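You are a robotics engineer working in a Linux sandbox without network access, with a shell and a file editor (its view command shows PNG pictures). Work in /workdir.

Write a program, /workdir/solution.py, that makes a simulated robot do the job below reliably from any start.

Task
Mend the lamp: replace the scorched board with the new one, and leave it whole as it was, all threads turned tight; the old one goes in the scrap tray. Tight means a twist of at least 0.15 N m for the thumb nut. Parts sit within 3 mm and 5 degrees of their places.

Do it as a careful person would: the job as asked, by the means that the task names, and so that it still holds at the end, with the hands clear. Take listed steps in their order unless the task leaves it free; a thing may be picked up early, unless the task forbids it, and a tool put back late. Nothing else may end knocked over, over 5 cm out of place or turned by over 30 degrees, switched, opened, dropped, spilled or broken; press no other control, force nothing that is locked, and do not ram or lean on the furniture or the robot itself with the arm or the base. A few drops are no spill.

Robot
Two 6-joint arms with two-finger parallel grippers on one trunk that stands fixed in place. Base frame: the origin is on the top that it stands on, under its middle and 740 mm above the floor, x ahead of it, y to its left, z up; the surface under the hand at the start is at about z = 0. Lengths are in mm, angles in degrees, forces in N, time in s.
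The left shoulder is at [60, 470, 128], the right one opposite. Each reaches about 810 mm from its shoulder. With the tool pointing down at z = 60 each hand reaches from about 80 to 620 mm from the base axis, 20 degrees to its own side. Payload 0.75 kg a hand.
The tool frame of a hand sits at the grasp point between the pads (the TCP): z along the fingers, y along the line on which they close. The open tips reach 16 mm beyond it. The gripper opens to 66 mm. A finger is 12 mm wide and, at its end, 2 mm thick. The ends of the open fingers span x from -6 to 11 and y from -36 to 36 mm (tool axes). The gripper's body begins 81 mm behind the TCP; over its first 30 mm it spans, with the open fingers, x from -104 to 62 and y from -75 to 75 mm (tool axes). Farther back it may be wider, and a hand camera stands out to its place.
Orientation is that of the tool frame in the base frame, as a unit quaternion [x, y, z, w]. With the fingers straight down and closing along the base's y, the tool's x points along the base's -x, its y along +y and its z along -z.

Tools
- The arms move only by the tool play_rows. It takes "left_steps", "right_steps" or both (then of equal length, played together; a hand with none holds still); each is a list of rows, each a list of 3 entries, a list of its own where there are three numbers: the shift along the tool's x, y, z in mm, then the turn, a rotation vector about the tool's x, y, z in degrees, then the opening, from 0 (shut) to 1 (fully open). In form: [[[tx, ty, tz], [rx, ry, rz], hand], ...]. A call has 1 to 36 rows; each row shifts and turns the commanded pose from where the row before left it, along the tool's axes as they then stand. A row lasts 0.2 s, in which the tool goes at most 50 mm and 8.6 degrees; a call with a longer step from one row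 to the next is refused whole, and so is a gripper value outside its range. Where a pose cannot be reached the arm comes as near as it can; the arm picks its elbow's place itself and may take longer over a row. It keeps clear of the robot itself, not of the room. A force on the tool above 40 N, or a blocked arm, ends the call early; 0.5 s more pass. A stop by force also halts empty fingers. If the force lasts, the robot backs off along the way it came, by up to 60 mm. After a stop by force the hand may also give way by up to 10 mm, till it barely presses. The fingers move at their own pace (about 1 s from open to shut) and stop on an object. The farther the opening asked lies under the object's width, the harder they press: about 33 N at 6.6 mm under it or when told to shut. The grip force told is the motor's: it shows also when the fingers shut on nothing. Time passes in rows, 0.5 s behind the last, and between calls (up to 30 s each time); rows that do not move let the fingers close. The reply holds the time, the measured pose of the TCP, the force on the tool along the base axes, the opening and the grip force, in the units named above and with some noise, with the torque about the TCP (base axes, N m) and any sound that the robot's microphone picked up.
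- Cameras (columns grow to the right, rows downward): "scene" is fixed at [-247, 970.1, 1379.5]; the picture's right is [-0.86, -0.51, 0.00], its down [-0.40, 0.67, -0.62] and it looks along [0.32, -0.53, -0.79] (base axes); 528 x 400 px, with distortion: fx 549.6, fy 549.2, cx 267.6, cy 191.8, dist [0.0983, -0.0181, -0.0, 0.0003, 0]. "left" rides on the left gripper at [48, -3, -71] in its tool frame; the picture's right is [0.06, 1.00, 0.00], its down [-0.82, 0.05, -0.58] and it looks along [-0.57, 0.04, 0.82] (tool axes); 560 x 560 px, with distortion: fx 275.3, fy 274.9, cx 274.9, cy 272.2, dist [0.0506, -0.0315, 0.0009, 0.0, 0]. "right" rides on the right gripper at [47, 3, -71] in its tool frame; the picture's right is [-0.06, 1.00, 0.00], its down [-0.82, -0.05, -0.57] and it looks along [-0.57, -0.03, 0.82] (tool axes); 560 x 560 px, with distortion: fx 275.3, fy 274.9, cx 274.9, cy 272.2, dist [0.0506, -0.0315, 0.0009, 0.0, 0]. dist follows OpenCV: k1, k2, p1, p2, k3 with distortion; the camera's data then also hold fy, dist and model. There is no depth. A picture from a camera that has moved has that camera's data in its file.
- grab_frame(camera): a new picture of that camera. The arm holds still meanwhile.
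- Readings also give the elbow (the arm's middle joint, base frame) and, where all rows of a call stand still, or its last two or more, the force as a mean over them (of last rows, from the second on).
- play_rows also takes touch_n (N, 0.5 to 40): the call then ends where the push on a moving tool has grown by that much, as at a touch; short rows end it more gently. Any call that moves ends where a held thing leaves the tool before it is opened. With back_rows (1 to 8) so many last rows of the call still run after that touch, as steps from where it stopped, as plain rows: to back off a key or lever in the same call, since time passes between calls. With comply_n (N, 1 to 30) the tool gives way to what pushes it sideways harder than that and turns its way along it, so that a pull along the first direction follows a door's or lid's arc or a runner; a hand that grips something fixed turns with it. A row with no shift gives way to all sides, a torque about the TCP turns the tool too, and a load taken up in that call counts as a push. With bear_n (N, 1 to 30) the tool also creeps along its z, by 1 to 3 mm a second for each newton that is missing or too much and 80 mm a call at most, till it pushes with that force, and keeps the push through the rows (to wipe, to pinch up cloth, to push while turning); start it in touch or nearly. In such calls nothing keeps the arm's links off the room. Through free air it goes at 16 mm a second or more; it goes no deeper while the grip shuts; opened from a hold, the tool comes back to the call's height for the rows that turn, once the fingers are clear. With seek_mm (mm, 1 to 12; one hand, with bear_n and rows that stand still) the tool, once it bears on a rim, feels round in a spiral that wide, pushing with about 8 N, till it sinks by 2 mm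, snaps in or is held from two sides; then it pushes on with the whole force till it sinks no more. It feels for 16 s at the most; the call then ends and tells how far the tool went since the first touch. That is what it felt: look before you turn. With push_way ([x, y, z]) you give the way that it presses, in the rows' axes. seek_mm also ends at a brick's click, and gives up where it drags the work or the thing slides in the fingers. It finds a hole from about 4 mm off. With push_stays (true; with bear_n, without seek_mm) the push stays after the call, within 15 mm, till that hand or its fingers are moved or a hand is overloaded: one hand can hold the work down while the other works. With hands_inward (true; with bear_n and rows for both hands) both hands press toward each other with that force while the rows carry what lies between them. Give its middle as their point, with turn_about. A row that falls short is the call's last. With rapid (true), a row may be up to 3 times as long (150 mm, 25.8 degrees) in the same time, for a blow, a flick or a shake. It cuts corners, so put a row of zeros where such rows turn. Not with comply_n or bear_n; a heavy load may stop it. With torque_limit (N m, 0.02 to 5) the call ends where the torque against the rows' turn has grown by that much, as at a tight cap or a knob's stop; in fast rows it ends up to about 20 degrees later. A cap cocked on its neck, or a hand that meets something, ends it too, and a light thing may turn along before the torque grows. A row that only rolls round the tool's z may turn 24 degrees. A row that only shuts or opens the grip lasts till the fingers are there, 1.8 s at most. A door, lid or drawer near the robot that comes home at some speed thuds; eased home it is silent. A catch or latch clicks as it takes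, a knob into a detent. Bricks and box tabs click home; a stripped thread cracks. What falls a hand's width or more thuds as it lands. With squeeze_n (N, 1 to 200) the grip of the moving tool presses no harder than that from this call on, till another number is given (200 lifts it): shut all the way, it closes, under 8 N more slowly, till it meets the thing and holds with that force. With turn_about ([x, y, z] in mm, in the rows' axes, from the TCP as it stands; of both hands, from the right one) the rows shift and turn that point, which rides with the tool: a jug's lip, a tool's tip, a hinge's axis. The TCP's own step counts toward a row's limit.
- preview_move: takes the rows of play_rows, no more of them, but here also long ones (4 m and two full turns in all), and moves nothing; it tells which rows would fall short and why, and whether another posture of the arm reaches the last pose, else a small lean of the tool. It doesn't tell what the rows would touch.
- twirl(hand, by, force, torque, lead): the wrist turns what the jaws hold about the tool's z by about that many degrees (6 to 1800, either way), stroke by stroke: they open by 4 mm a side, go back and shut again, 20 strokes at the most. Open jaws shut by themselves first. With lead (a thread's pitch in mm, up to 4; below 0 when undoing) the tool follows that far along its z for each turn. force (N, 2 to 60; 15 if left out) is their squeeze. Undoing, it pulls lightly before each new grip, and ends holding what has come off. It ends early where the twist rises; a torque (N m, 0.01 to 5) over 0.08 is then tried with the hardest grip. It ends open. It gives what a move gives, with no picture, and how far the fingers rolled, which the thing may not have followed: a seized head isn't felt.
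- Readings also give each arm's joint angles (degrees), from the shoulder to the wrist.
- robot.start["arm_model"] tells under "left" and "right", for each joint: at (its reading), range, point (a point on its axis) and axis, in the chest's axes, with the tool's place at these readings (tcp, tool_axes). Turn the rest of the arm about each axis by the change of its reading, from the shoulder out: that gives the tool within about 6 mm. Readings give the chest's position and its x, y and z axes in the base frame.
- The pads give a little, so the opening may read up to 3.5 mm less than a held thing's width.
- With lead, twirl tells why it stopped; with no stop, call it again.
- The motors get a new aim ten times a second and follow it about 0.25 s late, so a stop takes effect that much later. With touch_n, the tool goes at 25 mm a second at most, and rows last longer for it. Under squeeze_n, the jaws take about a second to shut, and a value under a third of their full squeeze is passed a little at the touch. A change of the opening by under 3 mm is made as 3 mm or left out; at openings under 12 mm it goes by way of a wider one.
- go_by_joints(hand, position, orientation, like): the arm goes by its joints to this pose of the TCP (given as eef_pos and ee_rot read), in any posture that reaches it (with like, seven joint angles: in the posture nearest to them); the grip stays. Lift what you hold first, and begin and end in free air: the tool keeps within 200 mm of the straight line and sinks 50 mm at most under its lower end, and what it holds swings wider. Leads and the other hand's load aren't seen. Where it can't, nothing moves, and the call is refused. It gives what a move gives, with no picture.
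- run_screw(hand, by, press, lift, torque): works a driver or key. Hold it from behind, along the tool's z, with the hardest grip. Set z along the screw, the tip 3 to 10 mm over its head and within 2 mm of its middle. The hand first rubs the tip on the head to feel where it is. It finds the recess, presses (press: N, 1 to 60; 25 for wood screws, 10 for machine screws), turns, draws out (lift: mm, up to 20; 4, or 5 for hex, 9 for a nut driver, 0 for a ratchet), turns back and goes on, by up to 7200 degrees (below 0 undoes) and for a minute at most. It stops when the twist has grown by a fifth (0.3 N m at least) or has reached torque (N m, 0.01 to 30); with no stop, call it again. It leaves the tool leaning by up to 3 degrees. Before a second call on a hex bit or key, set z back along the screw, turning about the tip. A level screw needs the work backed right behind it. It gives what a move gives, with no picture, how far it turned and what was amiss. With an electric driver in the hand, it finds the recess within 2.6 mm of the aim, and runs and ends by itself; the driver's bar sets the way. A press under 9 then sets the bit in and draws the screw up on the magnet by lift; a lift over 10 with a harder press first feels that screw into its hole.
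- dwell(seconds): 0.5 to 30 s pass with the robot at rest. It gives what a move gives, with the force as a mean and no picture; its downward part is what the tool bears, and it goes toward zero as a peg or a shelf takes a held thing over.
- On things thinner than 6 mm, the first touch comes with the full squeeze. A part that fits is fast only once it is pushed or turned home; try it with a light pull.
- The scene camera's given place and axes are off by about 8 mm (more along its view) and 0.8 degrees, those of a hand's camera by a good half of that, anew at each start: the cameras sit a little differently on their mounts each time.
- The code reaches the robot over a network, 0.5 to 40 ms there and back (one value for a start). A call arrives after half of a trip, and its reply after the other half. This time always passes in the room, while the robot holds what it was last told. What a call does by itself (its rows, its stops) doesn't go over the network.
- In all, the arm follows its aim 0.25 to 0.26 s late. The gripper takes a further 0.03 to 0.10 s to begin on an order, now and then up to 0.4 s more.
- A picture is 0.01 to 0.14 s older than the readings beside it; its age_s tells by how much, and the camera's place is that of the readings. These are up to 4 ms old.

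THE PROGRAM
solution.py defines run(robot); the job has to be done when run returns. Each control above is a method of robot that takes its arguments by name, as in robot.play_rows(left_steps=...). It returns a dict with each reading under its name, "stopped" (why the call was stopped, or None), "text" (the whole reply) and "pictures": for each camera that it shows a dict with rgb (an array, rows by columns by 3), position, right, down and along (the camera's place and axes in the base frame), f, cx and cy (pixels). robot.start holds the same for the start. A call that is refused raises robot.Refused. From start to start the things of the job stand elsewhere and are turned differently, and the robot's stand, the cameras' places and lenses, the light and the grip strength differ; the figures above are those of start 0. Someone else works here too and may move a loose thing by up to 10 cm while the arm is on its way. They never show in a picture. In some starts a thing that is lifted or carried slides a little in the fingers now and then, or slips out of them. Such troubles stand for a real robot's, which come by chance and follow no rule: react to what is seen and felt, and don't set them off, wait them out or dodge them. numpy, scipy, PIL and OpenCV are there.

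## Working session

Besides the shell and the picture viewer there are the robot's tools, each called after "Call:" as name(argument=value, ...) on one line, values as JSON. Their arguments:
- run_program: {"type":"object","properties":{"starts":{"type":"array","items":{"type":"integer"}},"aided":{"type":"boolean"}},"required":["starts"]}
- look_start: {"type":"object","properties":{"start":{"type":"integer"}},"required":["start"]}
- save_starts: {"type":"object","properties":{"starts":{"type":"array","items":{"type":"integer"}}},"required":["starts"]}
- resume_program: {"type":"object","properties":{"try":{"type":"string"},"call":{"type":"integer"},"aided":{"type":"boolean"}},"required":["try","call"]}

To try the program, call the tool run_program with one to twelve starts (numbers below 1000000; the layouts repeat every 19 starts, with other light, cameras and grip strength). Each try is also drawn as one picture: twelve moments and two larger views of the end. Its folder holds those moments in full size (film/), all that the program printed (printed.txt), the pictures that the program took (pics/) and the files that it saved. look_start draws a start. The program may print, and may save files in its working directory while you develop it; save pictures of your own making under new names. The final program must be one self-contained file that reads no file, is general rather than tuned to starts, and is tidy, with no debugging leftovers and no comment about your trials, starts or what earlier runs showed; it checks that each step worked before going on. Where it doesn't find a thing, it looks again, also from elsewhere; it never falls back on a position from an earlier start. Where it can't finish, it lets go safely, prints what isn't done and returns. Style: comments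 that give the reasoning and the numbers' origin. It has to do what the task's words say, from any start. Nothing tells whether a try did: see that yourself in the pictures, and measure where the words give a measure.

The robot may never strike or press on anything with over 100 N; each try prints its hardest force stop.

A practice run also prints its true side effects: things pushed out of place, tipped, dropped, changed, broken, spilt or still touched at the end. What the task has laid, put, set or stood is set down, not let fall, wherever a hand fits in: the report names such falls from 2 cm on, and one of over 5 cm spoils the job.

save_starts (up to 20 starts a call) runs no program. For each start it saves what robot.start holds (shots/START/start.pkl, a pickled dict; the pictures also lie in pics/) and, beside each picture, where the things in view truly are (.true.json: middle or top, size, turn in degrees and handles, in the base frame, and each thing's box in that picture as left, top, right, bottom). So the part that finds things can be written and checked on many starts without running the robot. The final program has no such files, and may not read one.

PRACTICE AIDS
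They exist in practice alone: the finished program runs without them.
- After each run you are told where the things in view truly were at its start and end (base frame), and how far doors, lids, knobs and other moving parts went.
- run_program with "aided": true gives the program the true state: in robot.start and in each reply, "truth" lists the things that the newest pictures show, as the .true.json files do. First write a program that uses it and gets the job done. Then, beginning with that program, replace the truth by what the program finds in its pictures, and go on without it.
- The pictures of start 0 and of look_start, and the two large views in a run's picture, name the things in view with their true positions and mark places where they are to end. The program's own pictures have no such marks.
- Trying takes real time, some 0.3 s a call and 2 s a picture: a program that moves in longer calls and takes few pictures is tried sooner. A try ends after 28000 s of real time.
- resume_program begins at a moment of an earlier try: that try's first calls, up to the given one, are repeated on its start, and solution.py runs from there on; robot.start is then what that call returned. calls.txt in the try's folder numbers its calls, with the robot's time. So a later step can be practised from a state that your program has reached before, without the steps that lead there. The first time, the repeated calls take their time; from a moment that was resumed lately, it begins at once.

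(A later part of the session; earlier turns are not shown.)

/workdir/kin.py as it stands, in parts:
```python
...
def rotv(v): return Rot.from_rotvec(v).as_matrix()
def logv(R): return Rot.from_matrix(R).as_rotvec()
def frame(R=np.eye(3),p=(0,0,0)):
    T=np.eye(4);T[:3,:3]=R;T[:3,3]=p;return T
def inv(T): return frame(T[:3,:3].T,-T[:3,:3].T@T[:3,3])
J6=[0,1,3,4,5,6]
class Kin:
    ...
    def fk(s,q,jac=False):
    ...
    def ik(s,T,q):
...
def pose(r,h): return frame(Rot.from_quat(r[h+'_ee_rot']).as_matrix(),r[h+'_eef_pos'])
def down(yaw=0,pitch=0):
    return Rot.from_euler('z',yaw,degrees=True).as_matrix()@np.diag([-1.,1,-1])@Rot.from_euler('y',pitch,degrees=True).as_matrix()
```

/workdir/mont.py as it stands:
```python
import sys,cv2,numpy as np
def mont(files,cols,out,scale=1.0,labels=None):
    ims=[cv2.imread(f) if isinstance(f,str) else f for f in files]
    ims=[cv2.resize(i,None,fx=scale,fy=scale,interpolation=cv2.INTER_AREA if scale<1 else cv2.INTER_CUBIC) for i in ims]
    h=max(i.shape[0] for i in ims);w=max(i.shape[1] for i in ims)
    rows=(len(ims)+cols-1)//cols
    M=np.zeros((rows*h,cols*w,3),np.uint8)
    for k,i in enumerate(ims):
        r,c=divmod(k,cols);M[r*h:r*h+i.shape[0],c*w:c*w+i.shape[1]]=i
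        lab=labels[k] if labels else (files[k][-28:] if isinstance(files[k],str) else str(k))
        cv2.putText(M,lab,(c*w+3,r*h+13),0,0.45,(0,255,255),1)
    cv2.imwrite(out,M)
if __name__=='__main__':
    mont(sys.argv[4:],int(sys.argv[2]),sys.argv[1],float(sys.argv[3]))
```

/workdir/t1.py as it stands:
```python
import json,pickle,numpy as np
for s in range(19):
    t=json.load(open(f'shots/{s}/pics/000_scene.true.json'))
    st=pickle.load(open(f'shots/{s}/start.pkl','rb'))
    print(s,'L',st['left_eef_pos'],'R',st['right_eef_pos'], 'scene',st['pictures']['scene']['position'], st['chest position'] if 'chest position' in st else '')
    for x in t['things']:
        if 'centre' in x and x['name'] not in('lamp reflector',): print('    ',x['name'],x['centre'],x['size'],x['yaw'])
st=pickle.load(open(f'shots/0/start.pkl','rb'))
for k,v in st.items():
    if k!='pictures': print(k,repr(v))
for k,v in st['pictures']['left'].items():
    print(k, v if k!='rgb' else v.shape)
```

```bash
cd /workdir; cat > t3.py <<'E'
import pickle,numpy as np
from kin import *
np.set_printoptions(precision=2,suppress=True,linewidth=200)
o=pickle.load(open('runs/003_start2/sysid.pkl','rb'))
for h in ('left','right'):
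    k=Kin(o['start'],h)
    prev=None
    for n,(tag,T,r) in enumerate(o[h]):
        qr=np.array(r[h+'_joint angles'])[J6]
        qm=k.ik(pose(r,h),qr);qc=k.ik(T,qr)
        if tag[0]=='j':
            j=int(tag[1])
            if n%2==0 or j==1: print(tag,'c %.2f m %.2f r %.1f'%(qc[j],qm[j],qr[j]),(qc-qm))
        elif h=='left' or n<14: print(tag,r['time'],qr,'mv',np.sign(np.round(qm-prev,1)).astype(int) if prev is not None else '','c-m',qc-qm,'m-r',np.abs(qm-qr).max().round(2))
        prev=qm
E
python3 t3.py
```

```text
big 1.3 [48.2  1.9 97.5 -0.1 81.3 48. ] mv  c-m [ 0.16 -0.85  0.46  0.13 -0.27  0.37] m-r 0.06
dwell 3.8 [48.2  1.7 97.9 -0.1 81.  48. ] mv [ 0 -1  1  0 -1  0] c-m [ 0.13 -0.62  0.16  0.14 -0.03  0.33] m-r 0.06
j0 c 48.60 m 48.39 r 48.4 [ 0.21 -0.6   0.11  0.14 -0.01  0.16]
j0 c 49.10 m 49.06 r 49.0 [ 0.04 -0.59  0.16  0.13 -0.06 -0.16]
j0 c 49.60 m 49.44 r 49.5 [ 0.16 -0.53  0.08  0.05  0.03  0.05]
j0 c 50.10 m 49.92 r 50.0 [ 0.18 -0.47 -0.05  0.05  0.11 -0.09]
j0 c 50.10 m 50.33 r 50.3 [-0.22 -0.52 -0.05  0.2  -0.02 -0.17]
j0 c 49.60 m 49.95 r 50.0 [-0.35 -0.47 -0.05  0.04 -0.05 -0.11]
j0 c 49.10 m 49.30 r 49.3 [-0.2  -0.4  -0.11  0.05  0.1  -0.04]
j0 c 48.60 m 48.79 r 48.8 [-0.18 -0.38 -0.06  0.06  0.03  0.02]
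j0 c 48.10 m 48.20 r 48.3 [-0.1  -0.35 -0.05  0.06 -0.    0.02]
j0 c 47.60 m 47.66 r 47.7 [-0.06 -0.37 -0.01  0.06 -0.03  0.1 ]
j0 c 47.10 m 47.35 r 47.4 [-0.25 -0.43  0.06  0.14 -0.12 -0.16]
j0 c 46.60 m 46.79 r 46.8 [-0.19 -0.43  0.11  0.06 -0.1  -0.05]
j0 c 46.60 m 46.60 r 46.6 [ 0.   -0.34  0.11  0.15 -0.1  -0.22]
j0 c 47.10 m 47.01 r 47.0 [ 0.09 -0.37  0.16  0.15 -0.12 -0.06]
j0 c 47.60 m 47.47 r 47.5 [ 0.14 -0.31  0.08  0.07 -0.02 -0.04]
j0 c 48.10 m 48.04 r 48.1 [ 0.07 -0.3   0.09  0.07 -0.04 -0.15]
j1 c 1.30 m 1.35 r 1.3 [ 0.01 -0.05 -0.06  0.07  0.11 -0.11]
j1 c 1.55 m 1.39 r 1.3 [ 0.03  0.16 -0.01  0.06 -0.06 -0.1 ]
j1 c 1.80 m 1.42 r 1.4 [ 0.01  0.38 -0.07  0.06  0.03 -0.11]
j1 c 2.05 m 1.47 r 1.4 [ 0.02  0.58 -0.02  0.06  0.04 -0.11]
j1 c 2.30 m 1.99 r 2.0 [ 0.02  0.31  0.02  0.09 -0.23 -0.23]
j1 c 2.55 m 2.00 r 2.0 [ 0.01  0.54  0.02  0.09 -0.21 -0.24]
j1 c 2.80 m 2.18 r 2.2 [-0.07  0.61 -0.1   0.09  0.1  -0.31]
j1 c 3.05 m 2.53 r 2.6 [-0.06  0.52 -0.08  0.06 -0.06 -0.3 ]
j1 c 2.80 m 2.53 r 2.6 [-0.06  0.26 -0.1   0.06 -0.04 -0.3 ]
j1 c 2.55 m 2.56 r 2.6 [-0.06 -0.01 -0.07  0.06 -0.05 -0.3 ]
j1 c 2.30 m 2.57 r 2.6 [-0.1  -0.27 -0.09  0.15  0.07 -0.36]
j1 c 2.05 m 2.58 r 2.5 [-0.05 -0.53 -0.08  0.06 -0.01 -0.29]
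j1 c 1.80 m 2.49 r 2.5 [-0.01 -0.69 -0.14 -0.02 -0.12 -0.12]
j1 c 1.55 m 2.21 r 2.2 [-0.1  -0.66 -0.11  0.08 -0.03 -0.34]
j1 c 1.30 m 1.78 r 1.8 [-0.12 -0.49 -0.13  0.1  -0.11 -0.36]
j1 c 1.05 m 1.74 r 1.8 [-0.13 -0.69 -0.15  0.1  -0.14 -0.37]
j1 c 0.80 m 1.49 r 1.5 [-0.08 -0.7  -0.17  0.12 -0.04 -0.33]
j1 c 0.55 m 1.28 r 1.3 [-0.02 -0.74 -0.12 -0.03 -0.13 -0.25]
j1 c 0.30 m 1.10 r 1.0 [-0.11 -0.8  -0.05  0.14 -0.23 -0.36]
j1 c 0.05 m 0.84 r 0.8 [-0.1  -0.8  -0.07  0.08 -0.22 -0.34]
j1 c -0.20 m 0.71 r 0.7 [-0.1  -0.91 -0.03  0.09 -0.24 -0.35]
j1 c -0.45 m -0.01 r -0.1 [-0.07 -0.44  0.09  0.21 -0.35 -0.33]
j1 c -0.70 m -0.02 r -0.1 [-0.07 -0.69  0.12  0.21 -0.38 -0.33]
j1 c -0.95 m -0.43 r -0.4 [-0.09 -0.53 -0.03  0.24 -0.16 -0.35]
j1 c -0.70 m -0.36 r -0.4 [-0.   -0.34  0.02  0.09  0.02 -0.25]
j1 c -0.45 m -0.36 r -0.4 [-0.12 -0.09  0.08  0.09 -0.04 -0.48]
j1 c -0.20 m -0.36 r -0.4 [-0.02  0.15  0.09  0.09 -0.04 -0.37]
j1 c 0.05 m -0.33 r -0.4 [ 0.03  0.37  0.07  0.   -0.06 -0.31]
j1 c 0.30 m -0.39 r -0.4 [-0.15  0.69 -0.03  0.26  0.04 -0.42]
j1 c 0.55 m -0.05 r 0.0 [-0.17  0.6  -0.08  0.22 -0.06 -0.21]
j1 c 0.80 m 0.01 r 0.0 [-0.21  0.78 -0.09  0.3  -0.06 -0.26]
j1 c 1.05 m 0.44 r 0.5 [-0.18  0.61 -0.1   0.27 -0.12 -0.11]
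j2 c 98.25 m 98.18 r 98.1 [-0.19  0.62  0.07  0.27 -0.06 -0.23]
j2 c 98.75 m 98.43 r 98.5 [-0.17  0.37  0.32  0.23 -0.2  -0.09]
j2 c 99.25 m 99.15 r 99.1 [-0.11  0.43  0.1   0.05  0.14 -0.11]
j2 c 99.75 m 99.50 r 99.5 [-0.14  0.34  0.25  0.09  0.02 -0.15]
j2 c 99.75 m 99.74 r 99.8 [-0.13  0.3   0.01  0.07 -0.03 -0.14]
j2 c 99.25 m 99.64 r 99.6 [-0.15  0.11 -0.39  0.06 -0.1  -0.16]
j2 c 98.75 m 99.03 r 99.0 [-0.13  0.11 -0.28  0.02 -0.13 -0.01]
j2 c 98.25 m 98.55 r 98.5 [-0.08  0.11 -0.3  -0.04 -0.21  0.04]
j2 c 97.75 m 98.05 r 98.1 [-0.15  0.09 -0.3   0.07 -0.29 -0.05]
j2 c 97.25 m 97.48 r 97.5 [-0.16  0.08 -0.23  0.02 -0.28 -0.05]
j2 c 96.75 m 97.03 r 97.0 [-0.13  0.09 -0.29  0.05 -0.25 -0.14]
j2 c 96.25 m 96.68 r 96.7 [-0.22  0.11 -0.43  0.25 -0.15 -0.25]
j2 c 96.25 m 96.44 r 96.4 [-0.16  0.13 -0.19  0.1  -0.07 -0.29]
j2 c 96.75 m 97.00 r 96.9 [-0.24  0.2  -0.25  0.17  0.17 -0.38]
j2 c 97.25 m 97.13 r 97.1 [-0.35  0.14  0.12  0.23 -0.05 -0.5 ]
j2 c 97.75 m 97.72 r 97.7 [-0.32  0.15  0.03  0.2   0.05 -0.58]
j3 c 0.41 m 0.02 r 0.1 [-0.43  0.18 -0.14  0.39  0.12 -0.77]
j3 c 1.16 m 0.60 r 0.7 [-0.41  0.18 -0.08  0.56  0.02 -0.67]
j3 c 1.91 m 1.51 r 1.4 [-0.33  0.13 -0.1   0.4   0.06 -0.56]
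j3 c 2.66 m 2.08 r 2.1 [-0.4   0.11 -0.04  0.57 -0.01 -0.65]
j3 c 2.66 m 2.58 r 2.6 [-0.4   0.16 -0.1   0.08  0.03 -0.58]
j3 c 1.91 m 2.16 r 2.2 [-0.31  0.18 -0.19 -0.25  0.14 -0.32]
j3 c 1.16 m 1.27 r 1.3 [-0.25  0.19 -0.18 -0.11 -0.01 -0.28]
j3 c 0.41 m 0.69 r 0.7 [-0.24  0.2  -0.19 -0.28  0.03 -0.36]
j3 c -0.34 m -0.04 r 0.0 [-0.23  0.18 -0.16 -0.3  -0.11 -0.47]
j3 c -1.09 m -0.95 r -1.0 [-0.21  0.1  -0.07 -0.14 -0.09 -0.25]
j3 c -1.84 m -1.84 r -1.9 [-0.21  0.12 -0.11  0.   -0.21 -0.27]
j3 c -2.59 m -2.26 r -2.3 [-0.17  0.15 -0.09 -0.33 -0.2  -0.3 ]
j3 c -2.59 m -2.67 r -2.6 [-0.09  0.21 -0.18  0.08 -0.11 -0.28]
j3 c -1.84 m -2.10 r -2.1 [-0.09  0.14 -0.1   0.25 -0.17 -0.2 ]
j3 c -1.09 m -1.60 r -1.5 [-0.22  0.14 -0.11  0.51 -0.13 -0.36]
j3 c -0.34 m -0.61 r -0.7 [-0.18  0.09 -0.1   0.27 -0.2  -0.28]
j4 c 81.36 m 81.18 r 81.1 [-0.29  0.1  -0.1   0.48  0.19 -0.36]
j4 c 82.11 m 81.79 r 81.8 [-0.18  0.14 -0.15  0.11  0.32 -0.31]
j4 c 82.86 m 82.70 r 82.7 [-0.23  0.15 -0.14 -0.03  0.16 -0.34]
j4 c 83.61 m 83.26 r 83.2 [-0.23  0.09 -0.11  0.18  0.35 -0.48]
j4 c 83.61 m 83.72 r 83.7 [-0.23  0.17 -0.2  -0.02 -0.11 -0.46]
j4 c 82.86 m 82.94 r 82.9 [-0.42  0.14 -0.16  0.19 -0.07 -0.68]
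j4 c 82.11 m 82.31 r 82.3 [-0.44  0.12 -0.11  0.24 -0.19 -0.71]
j4 c 81.36 m 81.74 r 81.7 [-0.38  0.15 -0.15  0.2  -0.37 -0.64]
j4 c 80.61 m 81.20 r 81.1 [-0.34  0.12 -0.08  0.32 -0.59 -0.62]
j4 c 79.86 m 80.17 r 80.2 [-0.28  0.17 -0.19  0.22 -0.31 -0.54]
j4 c 79.11 m 79.18 r 79.2 [-0.35  0.13 -0.17  0.29 -0.06 -0.74]
j4 c 78.36 m 78.79 r 78.8 [-0.28  0.14 -0.16  0.23 -0.43 -0.55]
j4 c 78.36 m 78.28 r 78.3 [-0.28  0.19 -0.23  0.26  0.08 -0.56]
j4 c 79.11 m 78.94 r 78.9 [-0.19  0.17 -0.19  0.05  0.17 -0.43]
j4 c 79.86 m 79.45 r 79.4 [-0.17  0.11 -0.2   0.26  0.41 -0.44]
j4 c 80.61 m 80.33 r 80.4 [-0.18  0.16 -0.33  0.03  0.28 -0.3 ]
j5 c 48.68 m 48.83 r 48.9 [-0.18  0.16 -0.35  0.02  0.51 -0.15]
j5 c 49.43 m 49.56 r 49.5 [-0.2   0.18 -0.38  0.09  0.27 -0.12]
j5 c 50.18 m 50.22 r 50.2 [-0.19  0.13 -0.27  0.07  0.06 -0.04]
j5 c 50.93 m 50.99 r 51.0 [-0.27  0.16 -0.33  0.07  0.08 -0.06]
j5 c 50.93 m 51.01 r 51.0 [-0.18  0.19 -0.35 -0.    0.16 -0.08]
j5 c 50.18 m 50.38 r 50.5 [-0.12  0.13 -0.28 -0.    0.15 -0.19]
j5 c 49.43 m 49.88 r 49.9 [-0.31  0.18 -0.35 -0.    0.18 -0.45]
j5 c 48.68 m 49.63 r 49.6 [-0.36  0.2  -0.38  0.25  0.24 -0.94]
j5 c 47.93 m 48.70 r 48.7 [-0.36  0.13 -0.24  0.23 -0.15 -0.77]
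j5 c 47.18 m 48.01 r 47.9 [-0.36  0.14 -0.23  0.23 -0.17 -0.83]
j5 c 46.43 m 47.10 r 47.1 [-0.36  0.14 -0.23  0.23 -0.17 -0.67]
j5 c 45.68 m 45.81 r 45.8 [-0.13  0.18 -0.27  0.    0.1  -0.12]
j5 c 45.68 m 45.97 r 46.0 [-0.27  0.17 -0.28  0.17  0.11 -0.28]
j5 c 46.43 m 46.46 r 46.5 [-0.3   0.15 -0.26  0.16 -0.06 -0.03]
j5 c 47.18 m 47.08 r 47.1 [-0.34  0.16 -0.28  0.24  0.02  0.1 ]
j5 c 47.93 m 47.96 r 47.9 [-0.3   0.15 -0.28  0.24  0.03 -0.03]
big 149.8 [53.1 16.8 89.4 -0.2 74.  -4.8] mv [ 1  1 -1 -1 -1 -1] c-m [-0.07  0.68 -0.96  0.22  0.19 -0.25] m-r 0.06
dwell 150.8 [53.1 16.9 89.2 -0.2 74.  -4.8] mv [ 0  1 -1  0  0  0] c-m [-0.06  0.52 -0.78  0.22  0.17 -0.24] m-r 0.06
dwell 152.4 [53.1 17.  89.2 -0.2 74.  -4.8] mv [ 0  0 -1  0  0  0] c-m [-0.07  0.47 -0.69  0.22  0.13 -0.25] m-r 0.06
dwell 154.9 [53.1 17.  89.1 -0.2 74.  -4.8] mv [ 1  0 -1  0 -1  1] c-m [-0.13  0.45 -0.62  0.27  0.18 -0.33] m-r 0.07
dwell 159.4 [53.1 17.1 89.  -0.2 73.9 -4.8] mv [ 0  0  0  1 -1  0] c-m [-0.11  0.44 -0.6   0.21  0.33 -0.29] m-r 0.1
dwell 168.0 [53.1 17.1 88.9 -0.3 73.9 -4.8] mv [ 1  1 -1 -1  1  0] c-m [-0.17  0.29 -0.42  0.31  0.24 -0.28] m-r 0.05
dwell 184.5 [53.1 17.2 88.8 -0.3 73.9 -4.8] mv [ 0  1 -1  0  0  0] c-m [-0.18  0.18 -0.36  0.32  0.29 -0.29] m-r 0.06
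big 187.7 [ 18.3  -5.3 106.2   0.2  79.3  45.4] mv [-1 -1  1  1  1  1] c-m [ 0.16 -0.06 -0.15 -0.28 -0.02  0.68] m-r 0.17
big 190.8 [ 21.8 -19.2 115.2   0.2  84.1 -37.5] mv [ 1 -1  1 -1  1 -1] c-m [ 0.01 -0.18  0.19 -0.23 -0.03 -0.46] m-r 0.05
big 192.9 [ 59.6  -0.2 112.9  -0.3  67.5  14.3] mv [ 1  1 -1 -1 -1  1] c-m [-0.18  0.17 -0.21  0.27 -0.01  0.02] m-r 0.04
big 194.5 [ 37.7  -2.8 103.5   0.   79.9  23.3] mv [-1 -1 -1  1  1  1] c-m [-0.69 -0.18 -0.36  0.06 -0.03 -0.41] m-r 0.07
big 196.2 [12.   1.3 96.7  0.5 82.1 29.6] mv [-1  1 -1  1  1  1] c-m [ 0.11  0.79 -1.01 -0.51  0.17  0.52] m-r 0.04
dwell 197.3 [12.   1.3 96.6  0.6 82.1 29.6] mv [ 0  0 -1  1  0 -1] c-m [ 0.15  0.76 -0.9  -0.62  0.13  0.57] m-r 0.04
dwell 198.8 [12.   1.3 96.6  0.6 82.1 29.6] mv [ 0  0  0  0 -1  0] c-m [ 0.12  0.77 -0.9  -0.58  0.22  0.54] m-r 0.05
dwell 201.3 [12.   1.3 96.5  0.6 82.1 29.6] mv [ 0  1 -1  0  1  0] c-m [ 0.12  0.72 -0.79 -0.58  0.17  0.53] m-r 0.04
dwell 205.9 [12.   1.4 96.4  0.6 82.1 29.6] mv [0 0 0 0 0 0] c-m [ 0.07  0.71 -0.75 -0.58  0.13  0.49] m-r 0.06
dwell 214.4 [12.   1.4 96.3  0.6 82.1 29.6] mv [ 0  1 -1  0  1  0] c-m [ 0.07  0.64 -0.62 -0.58  0.08  0.48] m-r 0.1
dwell 230.9 [12.   1.5 96.3  0.7 82.2 29.6] mv [-1  1 -1  0  0 -1] c-m [ 0.13  0.55 -0.48 -0.58  0.03  0.55] m-r 0.1
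big 233.3 [47.9 11.6 94.7  0.  74.  74.2] mv [ 1  1 -1 -1 -1  1] c-m [-0.25  0.58 -0.67  0.01 -0.16 -0.02] m-r 0.15
big 234.4 [ 55.1  10.2  90.9   0.   80.1 101.6] mv [ 1 -1 -1 -1  1  1] c-m [-0.12 -0.51 -0.88  0.12  0.25  0.08] m-r 0.1
big 237.0 [42.8 20.8 71.7 -0.2 87.5 21.6] mv [-1  1 -1 -1  1 -1] c-m [-0.28  0.55 -0.5   0.25 -0.08 -0.46] m-r 0.12
big 239.5 [52.1 11.3 90.8 -0.1 78.6 98.9] mv [ 1 -1  1  1 -1  1] c-m [-0.09 -0.76  0.08  0.2  -0.1  -0.07] m-r 0.11
big 241.3 [ 55.1 -13.8 126.3  -0.1  67.5  95.4] mv [ 1 -1  1  1 -1 -1] c-m [-0.5  -0.38  0.29  0.12  0.12 -0.98] m-r 0.06
dwell 242.3 [ 55.1 -13.9 126.5  -0.1  67.5  95.4] mv [-1  0  1  1  0 -1] c-m [-0.45 -0.39  0.2   0.03  0.09 -0.78] m-r 0.13
dwell 243.8 [ 55.1 -13.9 126.5  -0.1  67.5  95.4] mv [ 0 -1  1  0  0  0] c-m [-0.48 -0.33  0.14  0.03  0.08 -0.81] m-r 0.12
dwell 246.4 [ 55.1 -13.9 126.5  -0.1  67.4  95.4] mv [0 0 1 0 0 0] c-m [-0.49 -0.29  0.08  0.03  0.1  -0.82] m-r 0.12
dwell 250.9 [ 55.1 -14.  126.6  -0.1  67.4  95.4] mv [ 1 -1  1 -1 -1  1] c-m [-0.55 -0.13 -0.09  0.12  0.25 -0.92] m-r 0.12
dwell 259.4 [ 55.1 -14.1 126.7  -0.1  67.4  95.4] mv [ 1  0 -1 -1  1  1] c-m [-0.65 -0.12 -0.04  0.27  0.11 -1.08] m-r 0.17
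dwell 276.0 [ 55.1 -14.3 126.8  -0.1  67.4  95.4] mv [ 0 -1  1  0  0  1] c-m [-0.61  0.04 -0.11  0.24  0.13 -1.13] m-r 0.21
big 279.3 [50.2 22.2 63.4 -0.3 94.5 -2.7] mv [-1  1 -1 -1  1 -1] c-m [-0.26  0.51 -0.75  0.26  0.25 -0.39] m-r 0.07
big 282.5 [ 65.5  16.4  82.5  -0.3  82.2 100.8] mv [ 1 -1  1 -1 -1  1] c-m [-0.24 -1.28  0.65  0.37 -0.48 -0.12] m-r 0.12
big 285.2 [70.5 19.5 77.4 -0.4 83.1 34.9] mv [ 1  1 -1 -1  1 -1] c-m [-0.02  0.47 -0.58  0.41  0.14 -0.61] m-r 0.04
big 287.6 [ 64.  -16.6 124.2  -0.3  72.6  84.3] mv [-1 -1  1  1 -1  1] c-m [-0.56 -0.25  0.07  0.33 -0.09 -0.19] m-r 0.07
big 288.9 [ 60.9 -22.2 116.3  -0.4  86.7  54. ] mv [-1 -1 -1 -1  1 -1] c-m [-0.25  0.15 -1.04  0.43  0.21 -0.55] m-r 0.07
dwell 289.9 [ 60.9 -22.2 116.2  -0.4  86.8  53.9] mv [ 1  0 -1  0  1 -1] c-m [-0.31  0.15 -0.91  0.43  0.08 -0.5 ] m-r 0.07
dwell 291.5 [ 60.9 -22.2 116.1  -0.4  86.8  53.9] mv [ 0  0 -1  0  1  0] c-m [-0.33  0.14 -0.82  0.43  0.01 -0.51] m-r 0.08
dwell 294.0 [ 60.9 -22.3 116.1  -0.4  86.8  53.9] mv [-1 -1  0  1  0 -1] c-m [-0.25  0.2  -0.77  0.37 -0.01 -0.44] m-r 0.07
dwell 298.5 [ 60.9 -22.3 116.   -0.4  86.8  53.9] mv [ 0 -1 -1  0  0  0] c-m [-0.29  0.27 -0.71  0.41  0.02 -0.47] m-r 0.04
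dwell 307.1 [ 60.9 -22.4 115.9  -0.3  86.9  53.9] mv [-1  0 -1  1  1  0] c-m [-0.22  0.32 -0.6   0.34 -0.04 -0.52] m-r 0.08
dwell 323.6 [ 60.9 -22.5 115.8  -0.3  86.9  53.9] mv [ 0 -1  0  0  0  0] c-m [-0.21  0.48 -0.56  0.32  0.01 -0.51] m-r 0.07
big 325.9 [37.  14.9 83.7  0.  81.4 51.2] mv [-1  1 -1  1 -1 -1] c-m [-0.22  0.64 -0.66 -0.    0.02 -0.04] m-r 0.05
big 327.7 [14.2  4.1 98.9  0.3 77.6 45.2] mv [-1 -1  1  1 -1 -1] c-m [-0.19 -0.79  0.07 -0.29  0.21 -0.3 ] m-r 0.06
big 329.9 [ 48.   -4.6 101.9   0.1  83.1  38. ] mv [ 1 -1  1 -1  1 -1] c-m [-0.14  0.38 -0.88  0.01  0.17 -0.4 ] m-r 0.1
big 331.6 [ 31.9  -4.1  97.9   0.2  86.3 -14.2] mv [-1  1 -1  1  1 -1] c-m [ 0.09  0.45 -0.65 -0.24  0.12 -0.1 ] m-r 0.06
big 332.7 [ 18.5 -10.  103.9   0.2  86.3 -39.6] mv [-1 -1  1 -1 -1 -1] c-m [ 0.31 -0.56 -0.01 -0.2   0.42  0.09] m-r 0.06
dwell 333.8 [ 18.4 -10.1 104.    0.3  86.3 -39.6] mv [0 0 0 1 1 0] c-m [ 0.34 -0.56 -0.05 -0.3   0.33  0.13] m-r 0.12
dwell 335.3 [ 18.4 -10.1 104.1   0.3  86.3 -39.6] mv [0 0 0 0 0 0] c-m [ 0.35 -0.52 -0.1  -0.3   0.33  0.13] m-r 0.09
dwell 337.9 [ 18.4 -10.1 104.1   0.3  86.3 -39.6] mv [ 0 -1  1  0  0  0] c-m [ 0.35 -0.47 -0.17 -0.3   0.35  0.13] m-r 0.04
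dwell 342.4 [ 18.4 -10.2 104.2   0.3  86.4 -39.6] mv [-1 -1  1  1  1 -1] c-m [ 0.43 -0.38 -0.23 -0.41  0.29  0.22] m-r 0.11
dwell 350.9 [ 18.4 -10.3 104.2   0.3  86.4 -39.6] mv [ 0 -1  1  0  0  0] c-m [ 0.42 -0.28 -0.29 -0.41  0.26  0.21] m-r 0.1
dwell 367.4 [ 18.4 -10.4 104.3   0.4  86.4 -39.6] mv [ 1 -1  1 -1  0  1] c-m [ 0.32 -0.08 -0.39 -0.32  0.3   0.11] m-r 0.12
big 368.6 [ 13.2  -5.8  99.3   0.3  86.5 -29.2] mv [-1  1 -1  1  0  1] c-m [ 0.22  0.82 -1.05 -0.37  0.42  0.55] m-r 0.14
big 370.3 [17.4  1.3 94.   0.5 84.9 14.8] mv [ 1  1 -1  1 -1  1] c-m [ 0.13  0.83 -1.34 -0.43  0.28  0.29] m-r 0.08
big 372.5 [ 56.7 -10.5 114.8  -0.1  75.7 108.3] mv [ 1 -1  1 -1 -1  1] c-m [-0.14 -0.11  0.37  0.12 -0.24 -0.15] m-r 0.08
big 376.0 [ 40.9   5.2  86.4  -0.1  88.2 -10.9] mv [-1  1 -1  0  1 -1] c-m [-0.01  0.68 -0.67  0.06  0.21 -0.29] m-r 0.04
big 378.2 [ 27.  -17.2 113.4   0.2  83.9  26.7] mv [-1 -1  1  1 -1  1] c-m [-0.47  0.37 -0.24 -0.16 -0.18 -0.23] m-r 0.09
big 379.5 [48.4  1.5 97.7  0.2 81.2 48.3] mv  c-m [-0.06 -0.46  0.27 -0.11 -0.21 -0.04] m-r 0.06
dwell 382.1 [48.3  1.4 98.   0.2 81.  48.2] mv [-1 -1  1  0 -1 -1] c-m [ 0.   -0.34 -0.03 -0.11 -0.03  0.13] m-r 0.06
big 383.8 [53.3 38.3 47.5  0.1 94.5 61.6] mv [ 1  1 -1 -1  1  1] c-m [-0.1  -0.51  1.14 -0.04 -0.79 -0.  ] m-r 0.11
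dwell 384.8 [53.3 38.5 46.9  0.1 94.7 61.6] mv [ 0  1 -1  0  1  1] c-m [-0.1  -0.82  1.82 -0.04 -1.16 -0.11] m-r 0.06
dwell 386.4 [53.3 38.6 46.8  0.1 94.8 61.6] mv [ 0  0 -1  0  1 -1] c-m [-0.09 -0.87  1.93 -0.04 -1.22  0.01] m-r 0.05
dwell 388.9 [53.3 38.6 46.7  0.  94.8 61.6] mv [ 0  1 -1  0  1  0] c-m [-0.1  -0.94  2.08 -0.04 -1.3   0.  ] m-r 0.1
dwell 393.4 [53.3 38.7 46.6  0.  94.8 61.6] mv [ 0  0  0 -1 -1  0] c-m [-0.14 -0.94  2.08  0.06 -1.24 -0.03] m-r 0.07
dwell 402.0 [53.4 38.8 46.5  0.  94.9 61.7] mv [ 0  1 -1  0  0  0] c-m [-0.14 -1.09  2.27  0.06 -1.28 -0.03] m-r 0.12
dwell 418.5 [53.4 38.9 46.3  0.  95.  61.7] mv [ 0  1  0 -1  1  0] c-m [-0.14 -1.16  2.29  0.12 -1.33 -0.03] m-r 0.12
big 420.5 [33.7 15.1 88.   0.3 77.7 64.6] mv [-1 -1  1  1 -1  1] c-m [ 0.21 -1.05  0.65 -0.23 -0.39  0.3 ] m-r 0.1
big 422.0 [47.8 27.6 70.6  0.3 81.5 72.8] mv [ 1  1 -1  1  1  1] c-m [ 0.08  0.61 -0.93 -0.33  0.66  0.35] m-r 0.08
big 423.8 [44.2 -2.1 98.1  0.2 83.7 37. ] mv [-1 -1  1 -1  1 -1] c-m [-0.21 -0.37  0.29 -0.19  0.4  -0.33] m-r 0.08
big 425.1 [ 60.3  -4.1 100.3  -0.1  83.8  44.9] mv [ 1 -1  1 -1  1  1] c-m [-0.06  0.25 -0.48  0.07  0.13  0.04] m-r 0.06
big 427.0 [41.5 21.7 71.   0.1 87.2 30. ] mv [-1  1 -1  1  1 -1] c-m [ 0.03  0.22 -0.34 -0.03  0.28  0.24] m-r 0.12
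```

```bash
cd /workdir
cat > vis.py <<'E'
import json,cv2,numpy as np
from kin import *
class Cam:
    def __init__(s,d):
        s.T=frame(Rot.from_matrix(np.array([d['right'],d['down'],d['along']]).T).as_matrix(),d['position'])
        s.K=np.array([[d['f'],0,d['cx']],[0,d.get('fy',d['f']),d['cy']],[0,0,1.]]);s.D=np.array(d.get('dist',np.zeros(5)),float)
        s.rgb=d.get('rgb')
    def proj(s,P,T=None):
        T=inv(s.T if T is None else T)
        P=np.asarray(P,float).reshape(-1,3)@T[:3,:3].T+T[:3,3]
        return cv2.projectPoints(P,np.zeros(3),np.zeros(3),s.K,s.D)[0][:,0]
def load(f):
    d=json.load(open(f+'.json'));d['rgb']=cv2.imread(f+'.png')[:,:,::-1].copy();return Cam(d)
def crop(f,x0,y0,x1,y1,k):
    im=cv2.imread(f) if isinstance(f,str) else f
    im=cv2.resize(im[y0:y1,x0:x1],None,fx=k,fy=k,interpolation=cv2.INTER_CUBIC)
    for x in range((x0//10+1)*10,x1,10):
        X=int((x-x0+.5)*k);cv2.line(im,(X,0),(X,6),(0,255,255),1)
        if x%20==0: cv2.putText(im,str(x),(X-12,18),0,.4,(0,255,255),1)
    for y in range((y0//10+1)*10,y1,10):
        Y=int((y-y0+.5)*k);cv2.line(im,(0,Y),(6,Y),(0,255,255),1)
        if y%20==0: cv2.putText(im,str(y),(8,Y+4),0,.4,(0,255,255),1)
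    return im
E
cat > t4.py <<'E'
from vis import *
from mont import mont
ims=[]
W=frame(rotv([0,0,np.radians(-120)]),[359,108,0])
def rect(a,b,z):
    c=np.array([[a,b,z],[-a,b,z],[-a,-b,z],[a,-b,z],[a,b,z]]);return np.vstack([np.linspace(c[i],c[i+1],20) for i in range(4)])
def circ(x,r,z):
    t=np.linspace(0,2*np.pi,40);return np.c_[x+r*np.cos(t),r*np.sin(t),0*t+z]
for n in (12,16):
    c=load(f'runs/002_start0/pics/{n:03d}_left')
    k=3;im=cv2.resize(c.rgb[:280,:,::-1],None,fx=k,fy=k,interpolation=cv2.INTER_CUBIC)
    for P in(rect(125,40,32),rect(115,26,55),rect(70,26,65),circ(103,11,71),circ(-103,11,71)):
        u=c.proj(P@W[:3,:3].T+W[:3,3]);cv2.polylines(im,[((u+.5)*k).astype(np.int32)],False,(0,255,0),1)
    ims.append(im)
mont(ims,1,'v/a.png')
E
python3 t4.py
```

```text
(no output)
```

View /workdir/v/a.png

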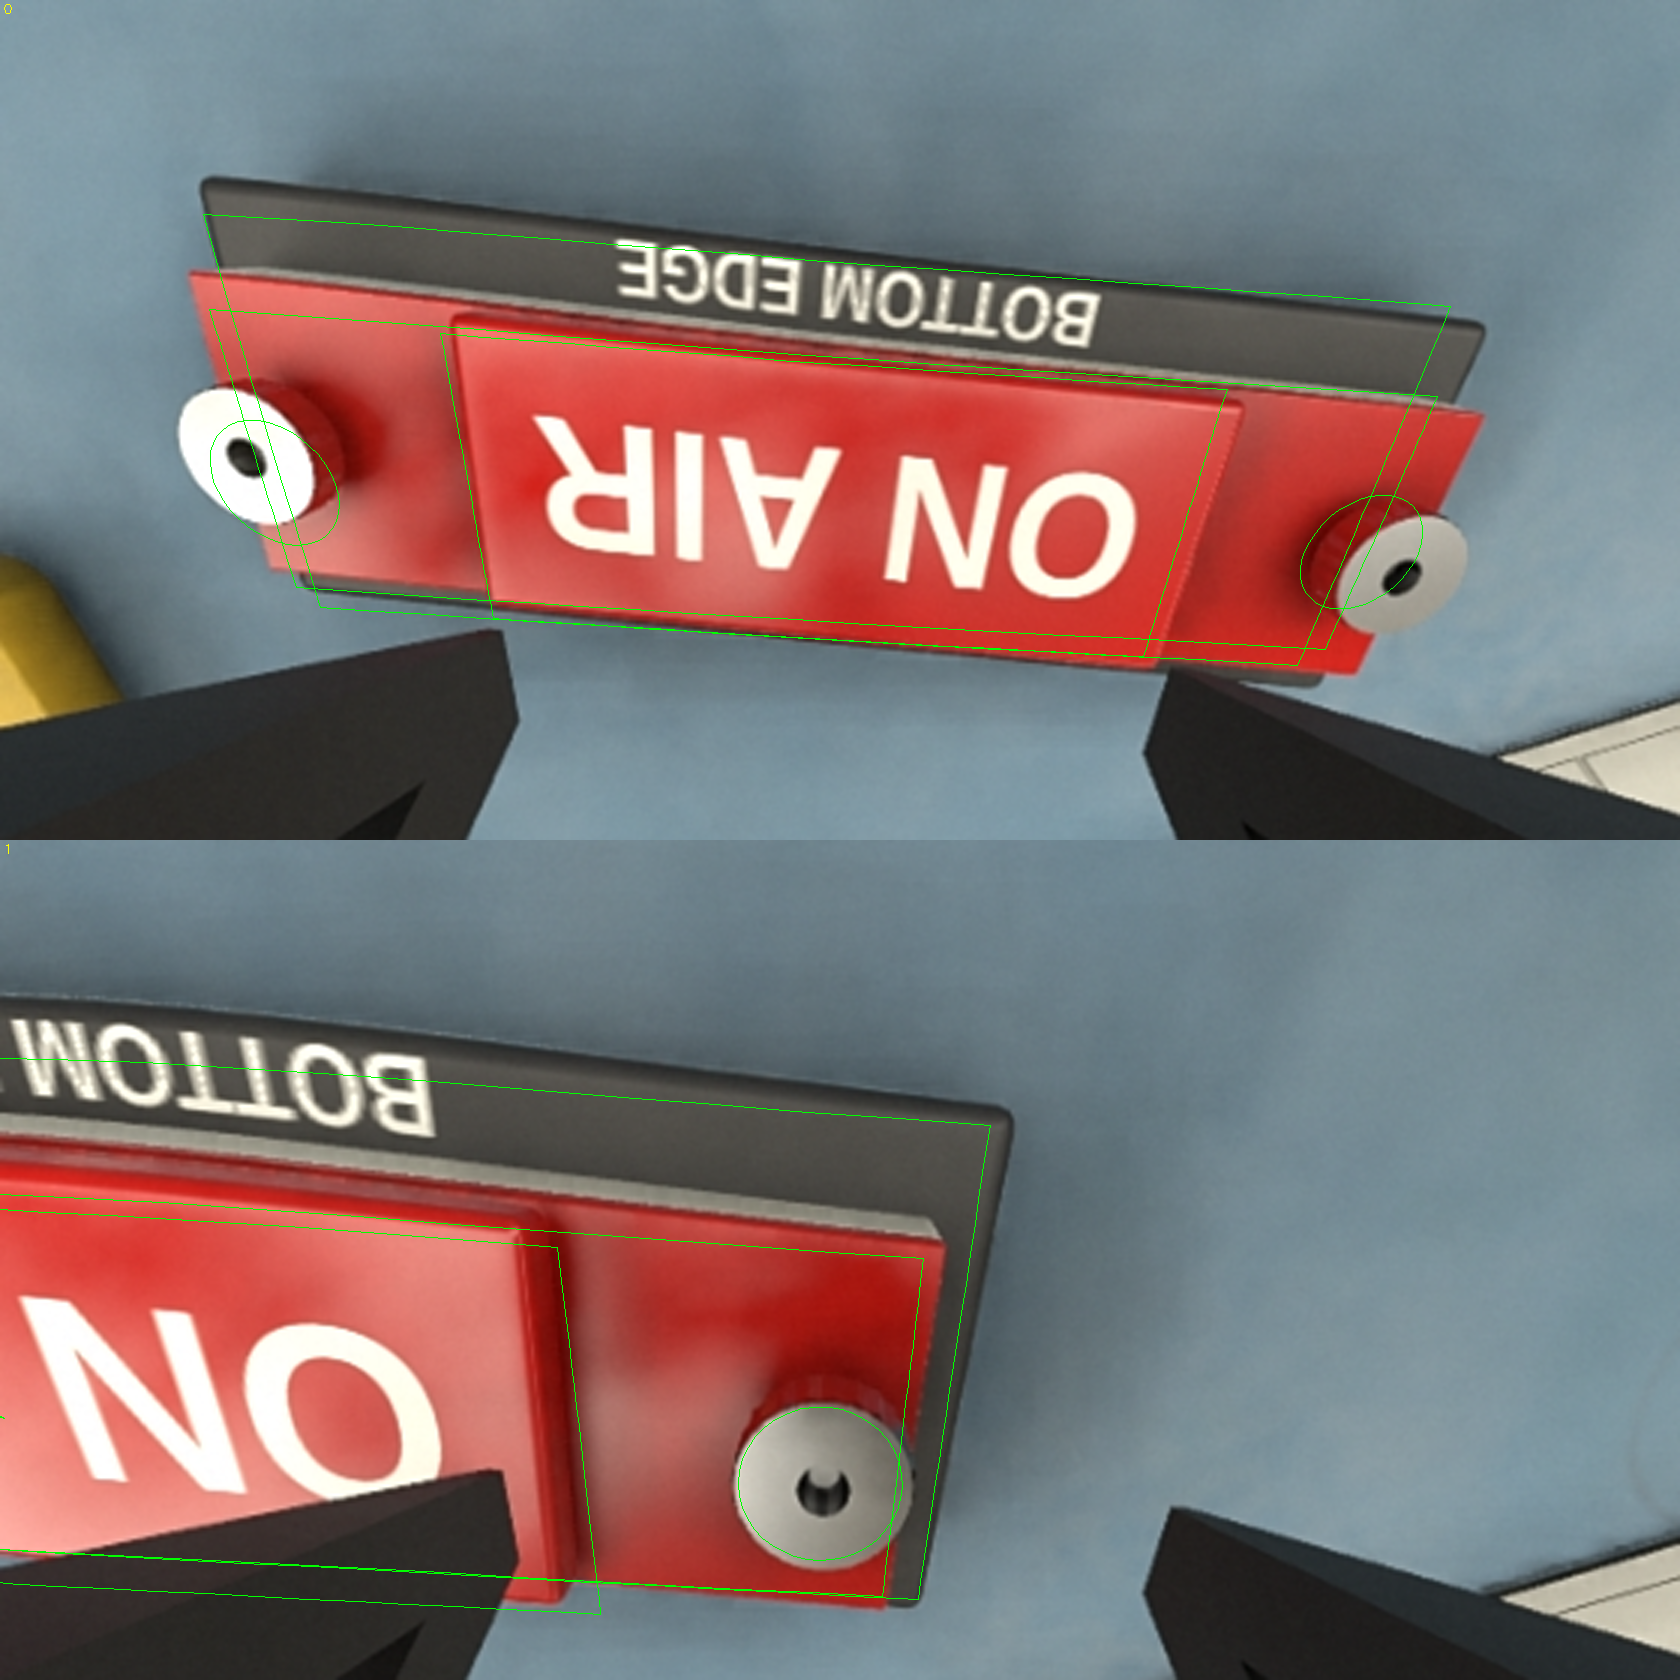

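```bash
cd /workdir; cat > body.py <<'E'
import pickle
class Arm:
    def __init__(s,robot,h):
        s.robot=robot;s.h=h;s.T=pose(robot.start,h);s.g=1.0;s.k=Kin(robot.start,h);s.log=[]
        s.q=np.array(robot.start[h+'_joint angles'])[J6]
    def go(s,T,step=30,tag='',still=0,**kw):
        rv=logv(s.T[:3,:3].T@T[:3,:3]);d=T[:3,3]-s.T[:3,3]
        n=int(max(1,np.ceil(np.linalg.norm(d)/step),np.ceil(np.degrees(np.linalg.norm(rv))/7)))
        rows=[];Rc=s.T[:3,:3]
        for i in range(n):
            rows.append([list(Rc.T@d/n),list(np.degrees(rv)/n),s.g]);Rc=Rc@rotv(rv/n)
        rows+=[[[0,0,0],[0,0,0],s.g]]*still
        r=s.robot.play_rows(**{s.h+'_steps':rows},**kw)
        s.T=T
        s.r=r
        if r['stopped']:print(r['stopped'])
        return r
    def look(s,tag=''):
        p=s.robot.grab_frame(camera=s.h)['pictures'][s.h]
        s.log.append((tag,s.T.copy(),{k:v for k,v in s.r.items() if k not in('pictures','truth')},p))
def run(robot):
    rng=np.random.default_rng(0)
    out={'start':robot.start}
    t=[x for x in robot.start['truth'] if x['name']=='lamp case'][0]
    W=frame(rotv([0,0,np.radians(t['yaw'])]),t['centre'][:2]+[0])
    for h,sg in(('right',-1),('left',1)):
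        L=Arm(robot,h)
        L.go(frame(down(-sg*20),[250,sg*370,220]))
        if h=='left':
            L.go(frame(down(-sg*20),[330,sg*450,120]))
            for g in(1,.8,.45,.33,0,1):
                L.g=g;L.go(L.T,still=2);L.look('finger')
            L.go(frame(down(-sg*20),[250,sg*370,220]))
            for i in range(26):
                while True:
                    yaw=t['yaw']+rng.choice([0,90,0,90,45])+rng.uniform(-25,25)
                    p=(W@[rng.uniform(-120,60),rng.uniform(-40,40),rng.uniform(115,220),1])[:3]
                    p=p+down(yaw)[:,0]*(-30)
                    if 230<np.hypot(p[0]-60,p[1]-sg*470)<560:break
                L.go(frame(down(yaw),p),still=2);L.look('rand')
            T0=frame(down(t['yaw']+90),(W@[-20,20,150,1])[:3])
            L.go(T0)
            q0=L.k.ik(T0,np.array(L.r[h+'_joint angles'])[J6])
            for j in range(6):
                for d in(-3,3):
                    q=q0.copy();q[j]+=d
                    L.go(L.k.fk(q));L.go(T0,step=4,still=3);L.look(f'back{j}')
        out[h]=L.log
    pickle.dump(out,open('views.pkl','wb'))
E
cat kin.py body.py > solution.py
```

```text
(no output)
```

Call:
run_program(starts=[0,4], aided=true)

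```text
start 0: the program ran to its end; ended at 115 s after 105 calls; force stops 0; side effects: none; picture: runs/004_start0/film.png
truly, at the start (base frame, mm): lamp case middle [359.0, 108.0, 33.0], turned -120.0 degrees; new board middle [205.0, 326.0, 6.0], turned 113.0 degrees; lamp reflector middle [359.0, 108.0, 41.0], turned -120.0 degrees; lamp lens middle [359.0, 108.0, 57.0], turned -120.0 degrees; thumb nut middle [411.0, 197.0, 63.0], turned -120.0 degrees; thumb nut middle [306.0, 19.0, 63.0], turned -120.0 degrees; scrap tray top [315.0, -210.0, 4.0], turned -109.0 degrees; scrap tray middle [315.0, -210.0, 14.0], turned -109.0 degrees; leaflet middle [613.0, 164.0, 133.0], turned -91.0 degrees
truly, at the end (base frame, mm): lamp case middle [359.0, 108.0, 33.0], turned -120.0 degrees; new board middle [205.0, 326.0, 6.0], turned 113.0 degrees; lamp reflector middle [359.0, 108.0, 41.0], turned -120.0 degrees; lamp lens middle [359.0, 108.0, 57.0], turned -120.0 degrees; thumb nut middle [411.0, 197.0, 63.0], turned -120.0 degrees; thumb nut middle [306.0, 19.0, 63.0], turned -120.0 degrees; scrap tray top [315.0, -210.0, 4.0], turned -109.0 degrees; leaflet middle [613.0, 164.0, 133.0], turned -91.0 degrees; scrap tray middle [315.0, -210.0, 14.0], turned -109.0 degrees

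start 4: the program ran to its end; ended at 116 s after 105 calls; force stops 0; side effects: none; picture: runs/004_start4/film.png
truly, at the start (base frame, mm): lamp case middle [337.0, 148.0, 33.0], turned -78.0 degrees; new board middle [204.0, 23.0, 6.0], turned 75.0 degrees; lamp reflector middle [337.0, 148.0, 41.0], turned -78.0 degrees; lamp lens middle [337.0, 148.0, 57.0], turned -78.0 degrees; thumb nut middle [316.0, 249.0, 63.0], turned -78.0 degrees; thumb nut middle [357.0, 47.0, 63.0], turned -78.0 degrees; scrap tray top [289.0, -267.0, 4.0], turned -82.0 degrees; leaflet middle [565.0, 26.0, 133.0], turned -94.0 degrees; scrap tray middle [289.0, -267.0, 14.0], turned -82.0 degrees
truly, at the end (base frame, mm): lamp case middle [337.0, 148.0, 33.0], turned -78.0 degrees; new board middle [204.0, 23.0, 6.0], turned 75.0 degrees; lamp reflector middle [337.0, 148.0, 41.0], turned -78.0 degrees; lamp lens middle [337.0, 148.0, 57.0], turned -78.0 degrees; thumb nut middle [316.0, 249.0, 63.0], turned -78.0 degrees; thumb nut middle [357.0, 47.0, 63.0], turned -78.0 degrees; scrap tray top [289.0, -267.0, 4.0], turned -82.0 degrees; scrap tray middle [289.0, -267.0, 14.0], turned -82.0 degrees; leaflet middle [565.0, 26.0, 133.0], turned -94.0 degrees
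```

```bash
cd /workdir; ls runs; cat runs/00[45]*/printed.txt
```

```text
002_start0
003_start2
004_start0
004_start4
```

```bash
cd /workdir; cat > t5.py <<'E'
from vis import *
from mont import mont
import pickle
o=pickle.load(open('runs/004_start4/views.pkl','rb'))
L=o['left']
mont([l[3]['rgb'][:,:,::-1].copy() for l in L[1:5]+L[6:14]],4,'v/a.png',0.75)
print([(l[2]['left_grip_width']) for l in L[:6]])
g=lambda im:(255*(im/255.)**.6).astype(np.uint8)
mont([crop(g(L[0][3]['rgb'][:,:,::-1]),110,190,220,290,7),crop(g(L[0][3]['rgb'][:,:,::-1]),340,190,450,290,7),crop(g(L[3][3]['rgb'][:,:,::-1]),200,190,310,290,7),crop(g(L[4][3]['rgb'][:,:,::-1]),225,190,335,290,7)],2,'v/b.png')
E
python3 t5.py
```

```text
[66.0, 53.0, 30.0, 22.1, 0.0, 66.0]
```

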